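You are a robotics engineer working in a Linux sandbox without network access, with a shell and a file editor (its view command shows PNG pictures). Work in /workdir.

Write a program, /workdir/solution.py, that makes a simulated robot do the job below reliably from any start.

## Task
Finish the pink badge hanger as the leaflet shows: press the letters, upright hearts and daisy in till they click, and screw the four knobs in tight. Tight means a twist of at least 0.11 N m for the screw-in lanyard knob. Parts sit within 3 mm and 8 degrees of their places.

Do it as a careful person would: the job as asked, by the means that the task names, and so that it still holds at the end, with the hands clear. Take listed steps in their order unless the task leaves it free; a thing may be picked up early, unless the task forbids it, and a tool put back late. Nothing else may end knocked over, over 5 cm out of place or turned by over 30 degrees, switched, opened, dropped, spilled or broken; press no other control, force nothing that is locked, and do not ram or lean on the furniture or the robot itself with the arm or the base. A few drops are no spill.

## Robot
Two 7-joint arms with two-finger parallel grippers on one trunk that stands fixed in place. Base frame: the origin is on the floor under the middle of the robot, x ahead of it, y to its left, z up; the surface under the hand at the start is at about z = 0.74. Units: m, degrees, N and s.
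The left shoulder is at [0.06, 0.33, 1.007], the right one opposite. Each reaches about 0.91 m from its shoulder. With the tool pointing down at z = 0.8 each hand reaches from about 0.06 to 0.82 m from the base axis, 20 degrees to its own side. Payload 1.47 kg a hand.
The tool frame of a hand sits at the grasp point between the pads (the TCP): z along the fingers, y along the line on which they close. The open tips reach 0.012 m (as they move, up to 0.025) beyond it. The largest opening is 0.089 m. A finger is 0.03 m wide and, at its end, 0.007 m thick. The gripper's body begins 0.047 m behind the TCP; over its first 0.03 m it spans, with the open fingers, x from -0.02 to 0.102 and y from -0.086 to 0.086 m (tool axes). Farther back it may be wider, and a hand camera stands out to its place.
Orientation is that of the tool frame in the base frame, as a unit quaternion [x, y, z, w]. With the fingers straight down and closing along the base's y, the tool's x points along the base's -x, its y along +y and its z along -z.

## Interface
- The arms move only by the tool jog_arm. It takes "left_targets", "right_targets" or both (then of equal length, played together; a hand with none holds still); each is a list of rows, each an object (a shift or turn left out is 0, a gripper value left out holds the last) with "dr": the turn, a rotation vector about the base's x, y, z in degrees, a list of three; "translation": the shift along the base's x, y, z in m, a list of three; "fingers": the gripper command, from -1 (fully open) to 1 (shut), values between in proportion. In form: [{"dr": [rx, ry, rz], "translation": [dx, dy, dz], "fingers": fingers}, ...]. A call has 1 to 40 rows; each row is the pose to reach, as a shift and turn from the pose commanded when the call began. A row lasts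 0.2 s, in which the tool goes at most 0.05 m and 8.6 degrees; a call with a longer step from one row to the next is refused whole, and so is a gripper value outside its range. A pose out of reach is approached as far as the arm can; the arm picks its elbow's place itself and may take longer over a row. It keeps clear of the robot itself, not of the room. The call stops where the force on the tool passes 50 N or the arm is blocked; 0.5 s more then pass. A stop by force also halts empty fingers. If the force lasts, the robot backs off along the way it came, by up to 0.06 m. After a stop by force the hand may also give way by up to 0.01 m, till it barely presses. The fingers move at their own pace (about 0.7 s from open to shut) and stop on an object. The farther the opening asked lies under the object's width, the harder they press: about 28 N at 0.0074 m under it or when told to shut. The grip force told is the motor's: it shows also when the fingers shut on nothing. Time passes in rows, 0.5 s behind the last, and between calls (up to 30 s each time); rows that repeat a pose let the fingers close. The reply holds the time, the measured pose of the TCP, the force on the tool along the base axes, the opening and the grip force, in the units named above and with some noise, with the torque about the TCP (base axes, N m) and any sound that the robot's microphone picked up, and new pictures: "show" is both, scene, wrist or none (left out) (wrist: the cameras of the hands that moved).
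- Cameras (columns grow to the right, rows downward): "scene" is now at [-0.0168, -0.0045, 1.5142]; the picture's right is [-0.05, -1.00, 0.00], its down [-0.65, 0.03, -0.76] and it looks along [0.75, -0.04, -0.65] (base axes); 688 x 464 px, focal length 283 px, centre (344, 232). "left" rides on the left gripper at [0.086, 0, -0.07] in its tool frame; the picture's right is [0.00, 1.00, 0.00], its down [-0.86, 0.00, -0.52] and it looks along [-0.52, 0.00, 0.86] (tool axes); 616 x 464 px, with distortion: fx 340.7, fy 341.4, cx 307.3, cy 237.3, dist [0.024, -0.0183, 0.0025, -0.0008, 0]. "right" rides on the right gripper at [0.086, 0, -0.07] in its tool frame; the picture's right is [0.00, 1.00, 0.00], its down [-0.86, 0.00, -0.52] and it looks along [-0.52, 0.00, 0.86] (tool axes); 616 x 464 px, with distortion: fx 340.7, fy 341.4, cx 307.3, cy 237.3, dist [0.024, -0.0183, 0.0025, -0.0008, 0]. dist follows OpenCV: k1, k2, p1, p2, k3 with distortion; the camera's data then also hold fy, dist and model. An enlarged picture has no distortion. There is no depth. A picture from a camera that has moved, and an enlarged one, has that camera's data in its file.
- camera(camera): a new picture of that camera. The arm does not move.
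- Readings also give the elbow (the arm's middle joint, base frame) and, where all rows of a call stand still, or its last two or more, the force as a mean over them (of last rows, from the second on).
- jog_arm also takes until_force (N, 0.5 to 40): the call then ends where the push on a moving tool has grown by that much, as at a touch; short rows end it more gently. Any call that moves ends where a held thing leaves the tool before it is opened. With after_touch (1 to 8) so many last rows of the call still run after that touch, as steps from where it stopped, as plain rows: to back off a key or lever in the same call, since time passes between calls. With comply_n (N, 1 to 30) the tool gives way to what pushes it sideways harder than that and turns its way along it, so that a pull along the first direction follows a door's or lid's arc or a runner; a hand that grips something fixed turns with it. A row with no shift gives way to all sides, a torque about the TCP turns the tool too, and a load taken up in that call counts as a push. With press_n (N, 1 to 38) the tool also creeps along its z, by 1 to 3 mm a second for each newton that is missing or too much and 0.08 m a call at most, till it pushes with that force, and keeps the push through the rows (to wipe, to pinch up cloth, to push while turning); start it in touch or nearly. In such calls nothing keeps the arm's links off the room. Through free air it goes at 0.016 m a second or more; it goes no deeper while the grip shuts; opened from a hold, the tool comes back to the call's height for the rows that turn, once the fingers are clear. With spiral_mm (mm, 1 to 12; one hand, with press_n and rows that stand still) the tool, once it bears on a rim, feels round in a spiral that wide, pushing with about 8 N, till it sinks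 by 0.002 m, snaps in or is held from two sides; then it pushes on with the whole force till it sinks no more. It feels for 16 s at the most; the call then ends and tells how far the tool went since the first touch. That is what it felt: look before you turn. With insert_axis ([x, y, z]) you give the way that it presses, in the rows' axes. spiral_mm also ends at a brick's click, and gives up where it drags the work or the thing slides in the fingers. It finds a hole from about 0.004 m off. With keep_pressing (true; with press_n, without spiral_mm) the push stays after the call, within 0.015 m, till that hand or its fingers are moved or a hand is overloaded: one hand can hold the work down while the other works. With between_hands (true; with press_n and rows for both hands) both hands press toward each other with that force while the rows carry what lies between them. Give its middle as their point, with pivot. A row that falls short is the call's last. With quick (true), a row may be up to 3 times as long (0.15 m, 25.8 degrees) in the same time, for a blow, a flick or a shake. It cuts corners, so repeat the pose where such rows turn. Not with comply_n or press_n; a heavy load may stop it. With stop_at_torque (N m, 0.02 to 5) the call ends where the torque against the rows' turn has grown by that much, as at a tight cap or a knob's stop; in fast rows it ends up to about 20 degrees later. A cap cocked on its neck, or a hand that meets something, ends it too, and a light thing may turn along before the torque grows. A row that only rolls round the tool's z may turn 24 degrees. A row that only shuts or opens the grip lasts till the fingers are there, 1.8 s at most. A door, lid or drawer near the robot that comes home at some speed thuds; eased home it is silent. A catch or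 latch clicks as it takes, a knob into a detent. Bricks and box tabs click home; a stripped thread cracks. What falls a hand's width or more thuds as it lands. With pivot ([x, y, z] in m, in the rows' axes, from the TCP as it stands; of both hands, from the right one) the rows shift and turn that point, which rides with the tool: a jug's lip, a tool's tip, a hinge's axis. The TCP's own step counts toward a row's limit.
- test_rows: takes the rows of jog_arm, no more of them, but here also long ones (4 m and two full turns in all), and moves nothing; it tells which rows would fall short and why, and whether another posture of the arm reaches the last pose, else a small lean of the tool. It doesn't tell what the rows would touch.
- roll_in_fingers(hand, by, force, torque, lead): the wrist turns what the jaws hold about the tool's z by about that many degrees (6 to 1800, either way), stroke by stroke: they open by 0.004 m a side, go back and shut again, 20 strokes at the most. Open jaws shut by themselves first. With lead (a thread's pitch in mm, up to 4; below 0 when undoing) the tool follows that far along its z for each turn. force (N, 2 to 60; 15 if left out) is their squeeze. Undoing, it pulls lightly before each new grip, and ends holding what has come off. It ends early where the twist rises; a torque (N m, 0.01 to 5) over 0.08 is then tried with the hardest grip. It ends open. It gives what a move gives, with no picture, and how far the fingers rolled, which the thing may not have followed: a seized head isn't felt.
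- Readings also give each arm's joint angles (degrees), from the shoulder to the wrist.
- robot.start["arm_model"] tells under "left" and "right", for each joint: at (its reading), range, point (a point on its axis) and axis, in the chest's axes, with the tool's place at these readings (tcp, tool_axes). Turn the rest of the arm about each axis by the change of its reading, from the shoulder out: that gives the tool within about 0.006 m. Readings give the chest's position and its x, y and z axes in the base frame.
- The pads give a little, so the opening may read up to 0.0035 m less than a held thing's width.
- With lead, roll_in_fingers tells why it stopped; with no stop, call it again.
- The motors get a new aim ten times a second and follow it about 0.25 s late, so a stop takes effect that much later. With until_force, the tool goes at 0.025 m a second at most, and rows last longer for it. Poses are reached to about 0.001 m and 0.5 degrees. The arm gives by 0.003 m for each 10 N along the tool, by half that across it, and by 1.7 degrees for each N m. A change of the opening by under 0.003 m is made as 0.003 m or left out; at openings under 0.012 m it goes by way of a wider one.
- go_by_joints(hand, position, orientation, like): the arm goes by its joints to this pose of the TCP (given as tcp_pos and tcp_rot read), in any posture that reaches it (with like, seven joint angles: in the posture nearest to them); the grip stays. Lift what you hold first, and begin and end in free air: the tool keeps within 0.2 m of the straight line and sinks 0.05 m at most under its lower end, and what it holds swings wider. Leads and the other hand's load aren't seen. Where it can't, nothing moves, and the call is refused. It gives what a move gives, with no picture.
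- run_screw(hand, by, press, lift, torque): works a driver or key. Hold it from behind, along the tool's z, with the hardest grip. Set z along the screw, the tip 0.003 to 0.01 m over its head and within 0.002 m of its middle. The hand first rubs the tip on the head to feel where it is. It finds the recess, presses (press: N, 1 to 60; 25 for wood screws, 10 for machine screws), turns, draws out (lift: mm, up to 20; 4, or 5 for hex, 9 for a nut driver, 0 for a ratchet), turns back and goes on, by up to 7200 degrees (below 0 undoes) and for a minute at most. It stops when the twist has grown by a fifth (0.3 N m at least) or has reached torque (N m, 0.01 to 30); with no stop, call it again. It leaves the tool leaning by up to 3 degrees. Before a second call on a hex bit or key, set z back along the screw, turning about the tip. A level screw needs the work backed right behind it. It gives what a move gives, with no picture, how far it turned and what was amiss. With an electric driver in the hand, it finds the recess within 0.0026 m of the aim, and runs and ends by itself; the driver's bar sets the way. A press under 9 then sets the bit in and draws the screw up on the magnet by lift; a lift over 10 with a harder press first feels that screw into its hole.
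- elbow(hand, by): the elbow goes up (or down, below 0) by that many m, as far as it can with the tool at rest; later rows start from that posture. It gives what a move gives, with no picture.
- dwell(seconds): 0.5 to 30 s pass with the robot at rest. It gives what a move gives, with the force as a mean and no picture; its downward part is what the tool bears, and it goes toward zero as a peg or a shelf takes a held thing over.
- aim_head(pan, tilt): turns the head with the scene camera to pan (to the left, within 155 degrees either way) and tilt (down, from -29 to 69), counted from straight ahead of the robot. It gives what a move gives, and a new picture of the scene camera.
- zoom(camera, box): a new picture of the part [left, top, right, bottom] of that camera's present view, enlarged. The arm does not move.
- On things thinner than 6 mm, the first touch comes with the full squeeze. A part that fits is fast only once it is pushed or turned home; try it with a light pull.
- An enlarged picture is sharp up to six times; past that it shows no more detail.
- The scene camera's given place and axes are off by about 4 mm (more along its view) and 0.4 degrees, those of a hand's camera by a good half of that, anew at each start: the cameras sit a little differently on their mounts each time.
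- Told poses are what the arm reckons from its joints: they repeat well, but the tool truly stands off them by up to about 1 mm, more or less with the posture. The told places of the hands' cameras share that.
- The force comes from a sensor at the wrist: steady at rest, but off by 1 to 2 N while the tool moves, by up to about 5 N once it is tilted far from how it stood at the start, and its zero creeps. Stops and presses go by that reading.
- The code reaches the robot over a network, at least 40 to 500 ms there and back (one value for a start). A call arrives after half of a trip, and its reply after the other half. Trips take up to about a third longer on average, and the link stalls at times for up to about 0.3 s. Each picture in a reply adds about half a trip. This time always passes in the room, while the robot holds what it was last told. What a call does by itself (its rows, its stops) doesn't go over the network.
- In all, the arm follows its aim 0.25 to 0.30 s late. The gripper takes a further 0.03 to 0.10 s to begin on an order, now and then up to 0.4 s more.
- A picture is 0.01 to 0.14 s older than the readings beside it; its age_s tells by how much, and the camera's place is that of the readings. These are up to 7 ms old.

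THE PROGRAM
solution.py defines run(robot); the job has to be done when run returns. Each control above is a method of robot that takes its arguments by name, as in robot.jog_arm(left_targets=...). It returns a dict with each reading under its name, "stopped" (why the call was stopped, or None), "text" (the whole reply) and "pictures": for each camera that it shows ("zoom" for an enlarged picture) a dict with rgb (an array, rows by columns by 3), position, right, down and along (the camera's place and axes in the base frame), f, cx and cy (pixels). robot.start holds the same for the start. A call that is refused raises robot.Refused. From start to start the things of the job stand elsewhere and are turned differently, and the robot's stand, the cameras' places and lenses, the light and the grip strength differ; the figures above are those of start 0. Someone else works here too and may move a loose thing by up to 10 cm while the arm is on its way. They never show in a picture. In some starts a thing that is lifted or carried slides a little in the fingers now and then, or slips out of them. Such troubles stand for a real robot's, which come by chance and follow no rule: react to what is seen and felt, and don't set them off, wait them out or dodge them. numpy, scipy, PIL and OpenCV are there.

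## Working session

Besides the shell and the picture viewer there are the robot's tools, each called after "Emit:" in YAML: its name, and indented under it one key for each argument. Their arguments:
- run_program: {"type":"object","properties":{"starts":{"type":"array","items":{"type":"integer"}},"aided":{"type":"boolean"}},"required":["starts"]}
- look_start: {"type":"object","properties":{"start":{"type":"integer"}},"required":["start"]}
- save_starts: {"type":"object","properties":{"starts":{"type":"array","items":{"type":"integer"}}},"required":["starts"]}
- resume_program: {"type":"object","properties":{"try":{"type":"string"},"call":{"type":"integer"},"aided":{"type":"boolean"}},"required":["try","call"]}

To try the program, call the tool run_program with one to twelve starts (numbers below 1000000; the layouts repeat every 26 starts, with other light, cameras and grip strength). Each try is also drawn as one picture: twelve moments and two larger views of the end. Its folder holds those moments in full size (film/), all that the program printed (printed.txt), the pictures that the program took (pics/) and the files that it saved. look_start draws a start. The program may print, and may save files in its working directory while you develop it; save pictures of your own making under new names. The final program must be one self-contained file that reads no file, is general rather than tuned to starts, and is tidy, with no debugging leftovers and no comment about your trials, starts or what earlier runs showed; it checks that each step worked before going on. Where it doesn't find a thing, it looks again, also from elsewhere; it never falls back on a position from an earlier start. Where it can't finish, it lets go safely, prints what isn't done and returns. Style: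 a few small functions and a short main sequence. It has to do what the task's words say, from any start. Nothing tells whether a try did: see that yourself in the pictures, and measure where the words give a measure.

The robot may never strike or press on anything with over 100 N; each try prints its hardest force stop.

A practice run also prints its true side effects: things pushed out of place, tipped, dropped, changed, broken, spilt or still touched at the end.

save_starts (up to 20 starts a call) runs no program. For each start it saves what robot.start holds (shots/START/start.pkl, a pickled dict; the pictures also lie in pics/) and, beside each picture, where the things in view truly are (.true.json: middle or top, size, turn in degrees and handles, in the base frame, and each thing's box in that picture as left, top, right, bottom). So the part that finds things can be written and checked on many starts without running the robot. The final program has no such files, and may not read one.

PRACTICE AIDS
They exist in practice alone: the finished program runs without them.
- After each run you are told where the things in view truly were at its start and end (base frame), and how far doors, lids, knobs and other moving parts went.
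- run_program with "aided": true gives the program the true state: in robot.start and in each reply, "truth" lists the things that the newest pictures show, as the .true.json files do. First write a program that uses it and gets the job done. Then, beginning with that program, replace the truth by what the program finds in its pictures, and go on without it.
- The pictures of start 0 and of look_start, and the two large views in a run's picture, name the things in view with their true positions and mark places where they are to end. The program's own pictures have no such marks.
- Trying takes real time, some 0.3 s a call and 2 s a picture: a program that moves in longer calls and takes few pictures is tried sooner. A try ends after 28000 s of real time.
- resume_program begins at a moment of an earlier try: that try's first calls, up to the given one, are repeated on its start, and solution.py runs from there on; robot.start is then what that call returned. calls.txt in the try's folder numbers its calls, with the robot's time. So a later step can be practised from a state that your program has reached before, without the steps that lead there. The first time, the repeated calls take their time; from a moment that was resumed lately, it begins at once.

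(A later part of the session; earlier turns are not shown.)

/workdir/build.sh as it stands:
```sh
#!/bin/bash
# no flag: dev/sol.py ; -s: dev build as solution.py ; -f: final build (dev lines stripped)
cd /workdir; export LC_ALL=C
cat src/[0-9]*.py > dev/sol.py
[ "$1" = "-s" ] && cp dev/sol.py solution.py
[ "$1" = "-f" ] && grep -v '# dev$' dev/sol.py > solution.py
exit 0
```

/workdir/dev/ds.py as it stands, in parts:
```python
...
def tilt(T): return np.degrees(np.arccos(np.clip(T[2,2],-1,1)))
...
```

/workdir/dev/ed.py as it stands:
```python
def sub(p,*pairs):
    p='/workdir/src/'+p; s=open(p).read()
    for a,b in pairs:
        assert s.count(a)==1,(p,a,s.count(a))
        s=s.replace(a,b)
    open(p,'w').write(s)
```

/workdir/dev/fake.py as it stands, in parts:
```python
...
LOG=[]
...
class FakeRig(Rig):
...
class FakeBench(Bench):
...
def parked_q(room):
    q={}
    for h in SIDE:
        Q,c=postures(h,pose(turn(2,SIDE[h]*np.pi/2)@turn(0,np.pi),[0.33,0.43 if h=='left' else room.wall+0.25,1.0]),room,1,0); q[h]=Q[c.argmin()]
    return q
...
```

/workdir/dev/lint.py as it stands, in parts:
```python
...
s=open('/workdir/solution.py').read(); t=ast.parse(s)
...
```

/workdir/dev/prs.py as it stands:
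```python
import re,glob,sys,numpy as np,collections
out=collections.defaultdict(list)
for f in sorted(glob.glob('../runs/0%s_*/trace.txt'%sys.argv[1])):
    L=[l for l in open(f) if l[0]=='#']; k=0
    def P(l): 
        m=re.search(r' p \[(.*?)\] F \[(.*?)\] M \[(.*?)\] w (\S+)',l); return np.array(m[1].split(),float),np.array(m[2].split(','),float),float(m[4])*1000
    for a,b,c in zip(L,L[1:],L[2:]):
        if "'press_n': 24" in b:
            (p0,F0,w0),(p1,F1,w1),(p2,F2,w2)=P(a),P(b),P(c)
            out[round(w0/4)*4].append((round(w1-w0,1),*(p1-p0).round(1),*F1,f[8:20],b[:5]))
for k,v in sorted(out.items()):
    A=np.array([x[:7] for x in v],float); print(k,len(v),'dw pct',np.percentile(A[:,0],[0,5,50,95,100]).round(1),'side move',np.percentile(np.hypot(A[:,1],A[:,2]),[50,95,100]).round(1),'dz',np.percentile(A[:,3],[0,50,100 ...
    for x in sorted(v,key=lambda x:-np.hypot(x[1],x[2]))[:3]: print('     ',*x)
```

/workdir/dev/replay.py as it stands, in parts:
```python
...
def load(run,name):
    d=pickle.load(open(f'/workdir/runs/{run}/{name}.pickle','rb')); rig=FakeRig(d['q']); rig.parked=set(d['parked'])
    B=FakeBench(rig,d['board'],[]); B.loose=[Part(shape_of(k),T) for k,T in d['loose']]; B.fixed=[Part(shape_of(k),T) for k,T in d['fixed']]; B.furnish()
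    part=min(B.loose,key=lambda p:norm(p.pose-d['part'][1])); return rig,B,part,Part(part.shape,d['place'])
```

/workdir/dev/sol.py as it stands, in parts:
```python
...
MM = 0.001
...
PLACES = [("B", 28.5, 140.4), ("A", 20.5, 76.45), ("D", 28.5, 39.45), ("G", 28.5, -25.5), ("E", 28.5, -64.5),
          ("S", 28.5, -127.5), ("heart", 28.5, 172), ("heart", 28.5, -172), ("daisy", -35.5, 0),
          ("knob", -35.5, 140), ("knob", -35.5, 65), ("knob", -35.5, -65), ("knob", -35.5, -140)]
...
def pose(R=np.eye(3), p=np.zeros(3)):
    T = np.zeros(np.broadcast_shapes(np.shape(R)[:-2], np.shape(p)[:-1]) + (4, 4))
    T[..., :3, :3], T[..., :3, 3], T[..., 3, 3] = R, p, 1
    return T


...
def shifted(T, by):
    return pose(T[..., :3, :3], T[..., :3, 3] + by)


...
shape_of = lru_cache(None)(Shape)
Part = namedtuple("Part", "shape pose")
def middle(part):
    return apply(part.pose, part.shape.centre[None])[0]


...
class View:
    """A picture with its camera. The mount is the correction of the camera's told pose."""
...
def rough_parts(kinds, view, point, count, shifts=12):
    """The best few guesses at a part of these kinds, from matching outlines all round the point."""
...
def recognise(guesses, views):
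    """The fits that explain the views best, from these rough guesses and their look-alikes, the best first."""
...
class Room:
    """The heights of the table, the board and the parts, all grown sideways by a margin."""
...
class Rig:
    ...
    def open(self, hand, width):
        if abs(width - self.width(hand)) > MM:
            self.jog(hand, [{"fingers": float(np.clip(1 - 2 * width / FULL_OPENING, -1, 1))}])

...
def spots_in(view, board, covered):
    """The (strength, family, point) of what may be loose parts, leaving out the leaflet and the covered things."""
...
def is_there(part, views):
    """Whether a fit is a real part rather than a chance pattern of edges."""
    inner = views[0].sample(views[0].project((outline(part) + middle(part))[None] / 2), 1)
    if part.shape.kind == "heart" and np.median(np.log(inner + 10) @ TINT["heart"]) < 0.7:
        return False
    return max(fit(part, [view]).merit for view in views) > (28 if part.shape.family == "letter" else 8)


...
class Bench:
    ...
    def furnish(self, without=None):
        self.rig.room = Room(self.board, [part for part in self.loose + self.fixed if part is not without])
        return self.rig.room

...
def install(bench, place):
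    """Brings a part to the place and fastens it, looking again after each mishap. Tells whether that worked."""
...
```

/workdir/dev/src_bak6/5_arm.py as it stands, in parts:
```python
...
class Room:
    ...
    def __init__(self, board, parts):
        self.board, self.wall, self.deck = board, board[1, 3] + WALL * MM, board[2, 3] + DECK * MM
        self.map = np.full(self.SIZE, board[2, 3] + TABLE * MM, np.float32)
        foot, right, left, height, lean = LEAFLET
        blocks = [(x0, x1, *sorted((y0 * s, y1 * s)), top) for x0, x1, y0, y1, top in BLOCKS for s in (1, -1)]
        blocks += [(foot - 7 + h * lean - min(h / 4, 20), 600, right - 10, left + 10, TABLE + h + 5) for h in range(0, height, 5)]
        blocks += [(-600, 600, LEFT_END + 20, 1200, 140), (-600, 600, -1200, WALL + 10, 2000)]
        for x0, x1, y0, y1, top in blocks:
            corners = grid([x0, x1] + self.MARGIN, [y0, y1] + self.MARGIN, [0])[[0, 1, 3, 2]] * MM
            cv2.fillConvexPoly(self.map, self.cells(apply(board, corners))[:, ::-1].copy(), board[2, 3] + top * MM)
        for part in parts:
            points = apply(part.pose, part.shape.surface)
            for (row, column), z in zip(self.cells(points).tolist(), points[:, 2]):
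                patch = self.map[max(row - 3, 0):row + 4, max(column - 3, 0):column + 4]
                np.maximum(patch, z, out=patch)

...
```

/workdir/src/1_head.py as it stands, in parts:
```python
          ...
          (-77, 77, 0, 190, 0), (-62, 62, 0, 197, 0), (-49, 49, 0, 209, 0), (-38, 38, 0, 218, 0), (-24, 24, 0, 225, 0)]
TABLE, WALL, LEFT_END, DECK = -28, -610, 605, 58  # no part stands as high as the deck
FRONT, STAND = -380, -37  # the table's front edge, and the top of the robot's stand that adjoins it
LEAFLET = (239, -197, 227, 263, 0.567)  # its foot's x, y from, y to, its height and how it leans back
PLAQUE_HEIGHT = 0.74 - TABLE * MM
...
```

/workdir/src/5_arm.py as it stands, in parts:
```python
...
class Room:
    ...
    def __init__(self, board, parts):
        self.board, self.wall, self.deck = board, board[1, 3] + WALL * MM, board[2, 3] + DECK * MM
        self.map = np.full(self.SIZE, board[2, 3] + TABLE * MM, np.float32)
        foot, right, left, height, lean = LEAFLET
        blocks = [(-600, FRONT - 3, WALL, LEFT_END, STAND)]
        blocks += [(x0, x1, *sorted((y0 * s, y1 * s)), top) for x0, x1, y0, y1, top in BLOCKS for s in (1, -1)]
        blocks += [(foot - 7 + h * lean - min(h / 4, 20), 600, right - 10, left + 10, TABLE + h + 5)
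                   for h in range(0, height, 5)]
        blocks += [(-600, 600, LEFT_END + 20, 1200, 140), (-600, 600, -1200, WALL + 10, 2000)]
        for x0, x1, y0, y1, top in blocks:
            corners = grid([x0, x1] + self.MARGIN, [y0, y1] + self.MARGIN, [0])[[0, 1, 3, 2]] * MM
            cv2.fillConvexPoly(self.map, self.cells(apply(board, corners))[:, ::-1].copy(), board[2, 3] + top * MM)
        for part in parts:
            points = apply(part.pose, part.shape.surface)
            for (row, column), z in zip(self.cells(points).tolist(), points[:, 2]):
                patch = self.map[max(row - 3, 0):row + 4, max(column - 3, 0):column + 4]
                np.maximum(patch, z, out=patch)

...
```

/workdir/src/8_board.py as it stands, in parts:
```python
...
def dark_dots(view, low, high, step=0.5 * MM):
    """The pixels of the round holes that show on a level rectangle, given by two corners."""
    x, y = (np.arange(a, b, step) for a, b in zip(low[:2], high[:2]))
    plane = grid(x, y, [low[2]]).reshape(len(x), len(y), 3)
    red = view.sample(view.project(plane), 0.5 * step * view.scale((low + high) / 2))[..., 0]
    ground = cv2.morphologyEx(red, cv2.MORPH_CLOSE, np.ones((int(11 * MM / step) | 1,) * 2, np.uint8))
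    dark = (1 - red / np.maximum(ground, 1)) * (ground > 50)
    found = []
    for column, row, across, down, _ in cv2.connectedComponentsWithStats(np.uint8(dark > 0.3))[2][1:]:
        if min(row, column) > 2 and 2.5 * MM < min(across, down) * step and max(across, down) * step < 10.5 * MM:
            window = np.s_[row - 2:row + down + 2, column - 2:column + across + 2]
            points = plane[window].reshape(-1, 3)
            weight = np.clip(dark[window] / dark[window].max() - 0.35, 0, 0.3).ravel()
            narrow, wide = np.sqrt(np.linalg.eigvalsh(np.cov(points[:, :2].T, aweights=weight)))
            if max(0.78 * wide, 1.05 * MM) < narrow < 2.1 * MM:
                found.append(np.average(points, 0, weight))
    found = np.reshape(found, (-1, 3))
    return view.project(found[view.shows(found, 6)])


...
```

```bash
cd /workdir; for s in 142 144 146 148 150 152; do echo "== $s"; grep -E "HID|TROUBLE" runs/020_start$s/log.txt | cut -c1-70 | head -4; grep "found" runs/020_start$s/log.txt | awk '{x=$0; sub(/.*share [0-9.]+ \[ */,"",x); split(x,a," "); if (a[1]<215 && $10>0.5) print $1,$2,$4,$6,$10,x}' | cut -c1-90 | head -9; done; grep -h "thud" runs/020_start1{42,48,50}/trace.txt | head
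```

```text
== 142
[128 282s] HIDDEN heart [153.87  32.9  731.39]
[146 329s] HIDDEN knob [172.64 -43.97 731.39]
[243 529s] TROUBLE the G isn't where it was
[660 1865s] TROUBLE the knob didn't come up
[375 814s] knob 95.47 0.85 161.87 -40.95 747.87] tilt 124.61 k098
[378 818s] knob 86.18 0.79 161.81 -41.07 745.94] tilt 123.70 k099
[482 1021s] heart 16.34 0.80 171.42  32.48 818.68] tilt 91.75 k136
[668 1879s] knob 100.77 0.86 160.48 -36.14 746.17] tilt 125.91 k173
[670 1882s] knob 52.61 0.69 160.47 -36.17 746.02] tilt 126.01 k174
[673 1887s] knob 35.16 0.56 160.18 -36.07 746.46] tilt 125.08 k175
[692 1926s] knob 98.77 0.86 160.39 -34.64 746.08] tilt 125.74 k178
[695 1930s] knob 96.93 0.84 160.22 -34.82 745.5 ] tilt 125.67 k179
[718 1978s] knob 89.72 0.83 161.86 -36.23 747.69] tilt 125.96 k182
== 144
[141 305s] HIDEFAIL heart the arm didn't get there: stopped in row 19 
[174 386s] HIDDEN knob [120.53 -37.76 731.76]
[417 934s] TROUBLE the heart isn't in the fingers
[469 1067s] TROUBLE the heart isn't in the fingers
[834 2163s] knob 93.31 0.99 114.07 -37.85 752.06] tilt 82.77 k194
[837 2170s] knob 89.55 0.98 114.11 -37.92 751.17] tilt 82.88 k195
== 146
[130 280s] HIDDEN heart [140.5  134.07 731.88]
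[148 325s] HIDDEN knob [135.36 -79.28 731.88]
[336 756s] TROUBLE the heart didn't come up
[517 1139s] TROUBLE the heart isn't in the fingers
[492 1086s] knob 101.40 0.99 129.44 -79.4  751.54] tilt 83.12 k136
[495 1090s] knob 94.25 0.97 129.39 -79.42 750.96] tilt 82.85 k137
[505 1108s] heart 72.84 0.95 140.88 135.12 753.44] tilt 39.28 k141
[507 1111s] heart 74.31 0.94 140.94 135.24 753.51] tilt 39.23 k142
[526 1152s] heart 74.13 0.93 138.96 135.23 756.83] tilt 39.73 k145
[528 1155s] heart 70.30 0.90 138.83 135.29 754.9 ] tilt 39.44 k146
[545 1189s] heart 76.15 0.94 138.72 135.79 757.19] tilt 39.69 k149
[547 1192s] heart 70.79 0.88 138.56 135.92 754.47] tilt 39.47 k150
== 148
[134 260s] HIDDEN heart [159.32 112.87 731.32]
[150 298s] HIDDEN knob [ 155.23 -101.5   731.32]
[222 435s] TROUBLE the right arm has no free way
[453 925s] knob 98.33 0.99 148.5  -104.78  753.11] tilt 82.80 k115
[455 928s] knob 90.24 0.97 148.45 -104.77  752.44] tilt 82.58 k116
[552 1099s] heart 16.38 0.81 173.71  32.55 818.85] tilt 86.16 k143
== 150
[127 253s] HIDDEN heart [162.07  30.63 731.99]
[147 296s] HIDDEN daisy [ 135.06 -151.    731.99]
[568 1128s] TROUBLE go_by_joints was refused: it found no way there; n
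[584 1154s] TROUBLE go_by_joints was refused: it found no way there; n
[399 834s] daisy 81.75 0.93 138.05 -152.59  758.74] tilt 89.52 k102
[401 837s] daisy 86.05 0.84 138.1  -152.5   755.97] tilt 90.16 k103
[574 1136s] daisy 80.25 0.93 137.83 -151.26  759.94] tilt 89.60 k162
[578 1142s] daisy 70.58 0.84 137.88 -151.21  756.62] tilt 90.02 k163
[590 1163s] daisy 81.78 0.91 138.08 -152.75  758.84] tilt 89.52 k165
[592 1166s] daisy 87.76 0.86 138.13 -152.67  755.97] tilt 90.16 k166
[602 1182s] daisy 82.20 0.93 137.91 -152.62  758.97] tilt 89.49 k168
[604 1185s] daisy 86.21 0.84 138.11 -152.52  755.86] tilt 90.15 k169
[618 1214s] daisy 78.42 0.91 141.43 -150.04  759.03] tilt 89.45 k171
== 152
[138 291s] HIDDEN heart [117.97  58.41 731.76]
[157 335s] HIDDEN knob [147.32 -63.88 731.76]
[342 751s] TROUBLE no grip will do for the heart
[531 1134s] TROUBLE the heart isn't in the fingers
[426 940s] knob 115.18 0.98 149.41 -65.84 752.28] tilt 83.16 k112
[429 944s] knob 96.66 0.96 149.3  -65.86 751.92] tilt 83.20 k113
[517 1095s] heart 67.87 0.95 117.87  61.76 754.34] tilt 39.27 k137
[520 1102s] heart 62.51 0.94 117.7   61.77 754.05] tilt 39.70 k138
[540 1146s] heart 76.13 0.91 111.35  48.67 753.56] tilt 91.41 k141
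[543 1150s] heart 80.84 0.83 111.27  48.59 753.46] tilt 89.87 k142
[562 1199s] heart 73.75 0.88 103.67  51.17 753.51] tilt 91.50 k145
[565 1203s] heart 80.32 0.85 103.64  51.07 753.22] tilt 89.95 k146
[587 1262s] heart 74.00 0.88 107.37  73.82 753.57] tilt 91.75 k149
      KEY heard thud
      KEY heard thud
      KEY heard thud
```

```bash
cd /workdir/dev && python - <<'EOF'
from ed import sub
sub('1_head.py',
('''TABLE, WALL, LEFT_END, DECK = -28, -610, 605, 58  # no part stands as high as the deck
FRONT, STAND = -380, -37  # the table's front edge, and the top of the robot's stand that adjoins it
''','''TABLE, WALL, LEFT_END, DECK = -28, -610, 605, 58  # no part stands as high as the deck
FRONT = -380  # the table's front edge; a part may roll over it onto the robot's stand, which is as high
'''))
sub('5_arm.py',
('''        blocks = [(-600, FRONT - 3, WALL, LEFT_END, STAND)]
        blocks += [(x0, x1''','''        blocks = [(x0, x1'''))
sub('8_board.py',('np.sqrt(np.linalg.eigvalsh(np.cov(points[:, :2].T, aweights=weight)))','np.sqrt(abs(np.linalg.eigvalsh(np.cov(points[:, :2].T, aweights=weight, ddof=0))))'))
EOF
python prs.py 20; grep -h "pressed" ../runs/020_*/log.txt | awk '{print $4,$NF}' | sort | uniq -c; grep -h "fingertips at" ../runs/020_*/log.txt | sed 's/.*at \[//; s/\].*//' | awk '{print $3}' | sort -n | awk '{a[NR]=$1} END{print a[1],a[int(NR*.05)],a[int(NR/2)],a[int(NR*.95)],a[NR]}'; awk -F'[][ ]' '$2>=200 && $2<=262' ../runs/020_start148/log.txt | cut -c1-170
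```

```text
0 105 dw pct [0. 0. 0. 0. 0.] side move [0.4 1.  1.6] dz [-1.9 -1.4 -1.1] Fside [1.4 2.7 3.5] Fz [20.4  22.04 23.5  25.3 ]
      0.0 1.4 -0.8 -1.4 -0.6 0.9 23.1 020_start146 #176 
      0.0 1.1 1.0 -1.1 -0.4 0.4 23.3 020_start153 #152 
      0.0 1.3 0.1 -1.2 0.7 -0.7 22.5 020_start152 #659 
    105 24 snap
-2.24 -1.34 0.14 1.24 1.84
[205 403s]   fingertips at [-0.03 -0.04  0.53] right
[206 406s]   pressed 24 [-1.1, -0.6, 24.1] snap
[208 410s] === DONE A
[208 410s]   best stop place 13.26 [ 0.58 -0.09  0.77] 1.00
[208 410s] MOVE D right to place pick z [ 0.12 -0.56 -0.82] put z [-0.51  0.39 -0.77] w 52.90
[213 421s]   see D right share 0.87 moved [0.79 0.19 0.48] [ 0.17  0.18 -0.45] k058
[216 427s]   shut 52.60 [0.3, 0.9, 0.2] off [-0.6   0.37  0.14]
[217 429s]   held 0.90 shift [-0.47  1.3   0.54] turn [-0.83 -1.45  0.76] k059
[222 435s] TROUBLE the right arm has no free way
[232 480s] inspect letter right [ 0.35 -0.    0.76] k060 [-0.7]
[234 482s]   found D merit 184.03 rival 163.41 share 0.95 [337.69   7.54 754.09] tilt 15.66 k061
[237 487s]   found D merit 163.50 rival 148.55 share 0.88 [337.67   7.48 752.01] tilt 15.48 k062
[237 487s]   best stop place 5.08 [ 0.58 -0.09  0.77] 1.00
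[237 487s] MOVE D right to place pick z [-0.18 -0.19 -0.96] put z [-0.  0. -1.] w 51.40
[242 499s]   see D right share 0.94 moved [0.87 0.35 1.86] [-0.63  0.23 -0.03] k063
[245 505s]   shut 51.50 [0.4, 0.4, 0.0] off [ 0.33  0.13 -0.74]
[246 507s]   held 0.86 shift [-0.82  0.2  -1.74] turn [-1.6  -0.59 -0.03] k064
[252 519s]   held 0.82 shift [ 2.25  0.54 -0.12] turn [0.05 0.05 0.01] k065
[252 519s]   holes shown 7 5 nearest [11, 67] k066 k067
[252 519s]   holes [-0.63 -1.13  0.97]
[254 523s]   touch [0.12 0.04 7.75]
[255 531s]   spiral [-1.18 -1.26  1.55] stopped in row 2 (right hand): it sank and bears again, or is held from two sides; the commanded pose is now the measured one
[257 534s]   see D right share 0.94 moved [ 0.22 -0.22 -0.03] [-0.74  0.98 -0.12] k068
[257 534s]   seat? [-1.3  -2.34  2.39] lean 0.16 twist 0.42
```

```bash
cd /workdir && ./build.sh -f && python dev/lint.py && cd dev && python - <<'EOF'
from fake import *
import json
d='/workdir/runs/019_start132/pics/'
def V(n):
    f=glob.glob(d+n+'_*.json')[0]; j=json.load(open(f)); j['rgb']=cv2.imread(f[:-4]+'png')[:,:,::-1].copy(); return View(j)
board=pose(p=[0.557,-0.125,0.768])
for n in('685','721'):
    print(n,[(round(float(s),2),p.round(3)) for s,f,p in sorted(spots_in(V(n),board,[]),key=lambda s:-s[0]) if f=='heart'][:3])
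v=V('721'); pt=np.array([0.173,0.018,0.741])
fits=recognise(rough_parts(['heart'],v,pt,10),[v]); b=fits[0]; print(b.merit,b.share,middle(b.part),tilt(b.part.pose),is_there(b.part,[v]))
part=Part(b.part.shape,shifted(b.part.pose,pt-middle(b.part)))
places=[Part(shape_of(kd), board @ pose(p=np.array([x, y, 0]) * MM)) for kd, x, y in PLACES]
rig=FakeRig(parked_q(Room(board,[]))); bench=FakeBench(rig,board,[part]); bench.fixed=places[:7]; bench.furnish()
print(install(bench,places[7])); print('\n'.join(l for l in LOG if l[:4] in('MOVE','TROU','DRAG','PICK')))
EOF
```

```text
unused top: ['run']
unread attrs set()
1765 lines; longest [(120, 1738), (120, 1657), (120, 1541), (120, 1150), (120, 247), (119, 1593), (119, 1337), (119, 729), (119, 690), (119, 616), (119, 466), (119, 42)] over120 0
[]
[(35, 'install'), (30, 'measure'), (29, 'postures'), (28, 'move'), (27, 'rough_parts'), (26, 'laying_poses'), (23, 'spots_in'), (22, 'across'), (21, 'plan_push'), (20, 'refine')]
685 [(0.82, array([0.603, 0.055, 0.758])), (0.77, array([0.175, 0.015, 0.758])), (0.16, array([ 0.747, -0.399,  0.758]))]
721 [(0.94, array([0.183, 0.013, 0.758])), (0.17, array([ 0.369, -0.133,  0.758])), (0.16, array([ 0.451, -0.083,  0.758]))]
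74.14257434990341 0.7909843240370815 [0.181 0.014 0.753] 89.96259983529804 True
True
MOVE heart left to table pick z [-0.08  -0.004 -0.997] put z [ 0.231  0.399 -0.887] w 22.00
PICK heart [0.173 0.018 0.741] 89
MOVE heart right to place pick z [-0.739  0.452 -0.5  ] put z [-0.354  0.354 -0.866] w 26.02
PICK heart [0.351 0.001 0.749] 90
```

```bash
cd /workdir && cp solution.py dev/final_021.py && rm -rf dev/src_bak7 && cp -r src dev/src_bak7 && md5sum solution.py; grep -c "dev" solution.py
```

```text
cfa974f968337068c5ec936ab956e66b  solution.py
0
```

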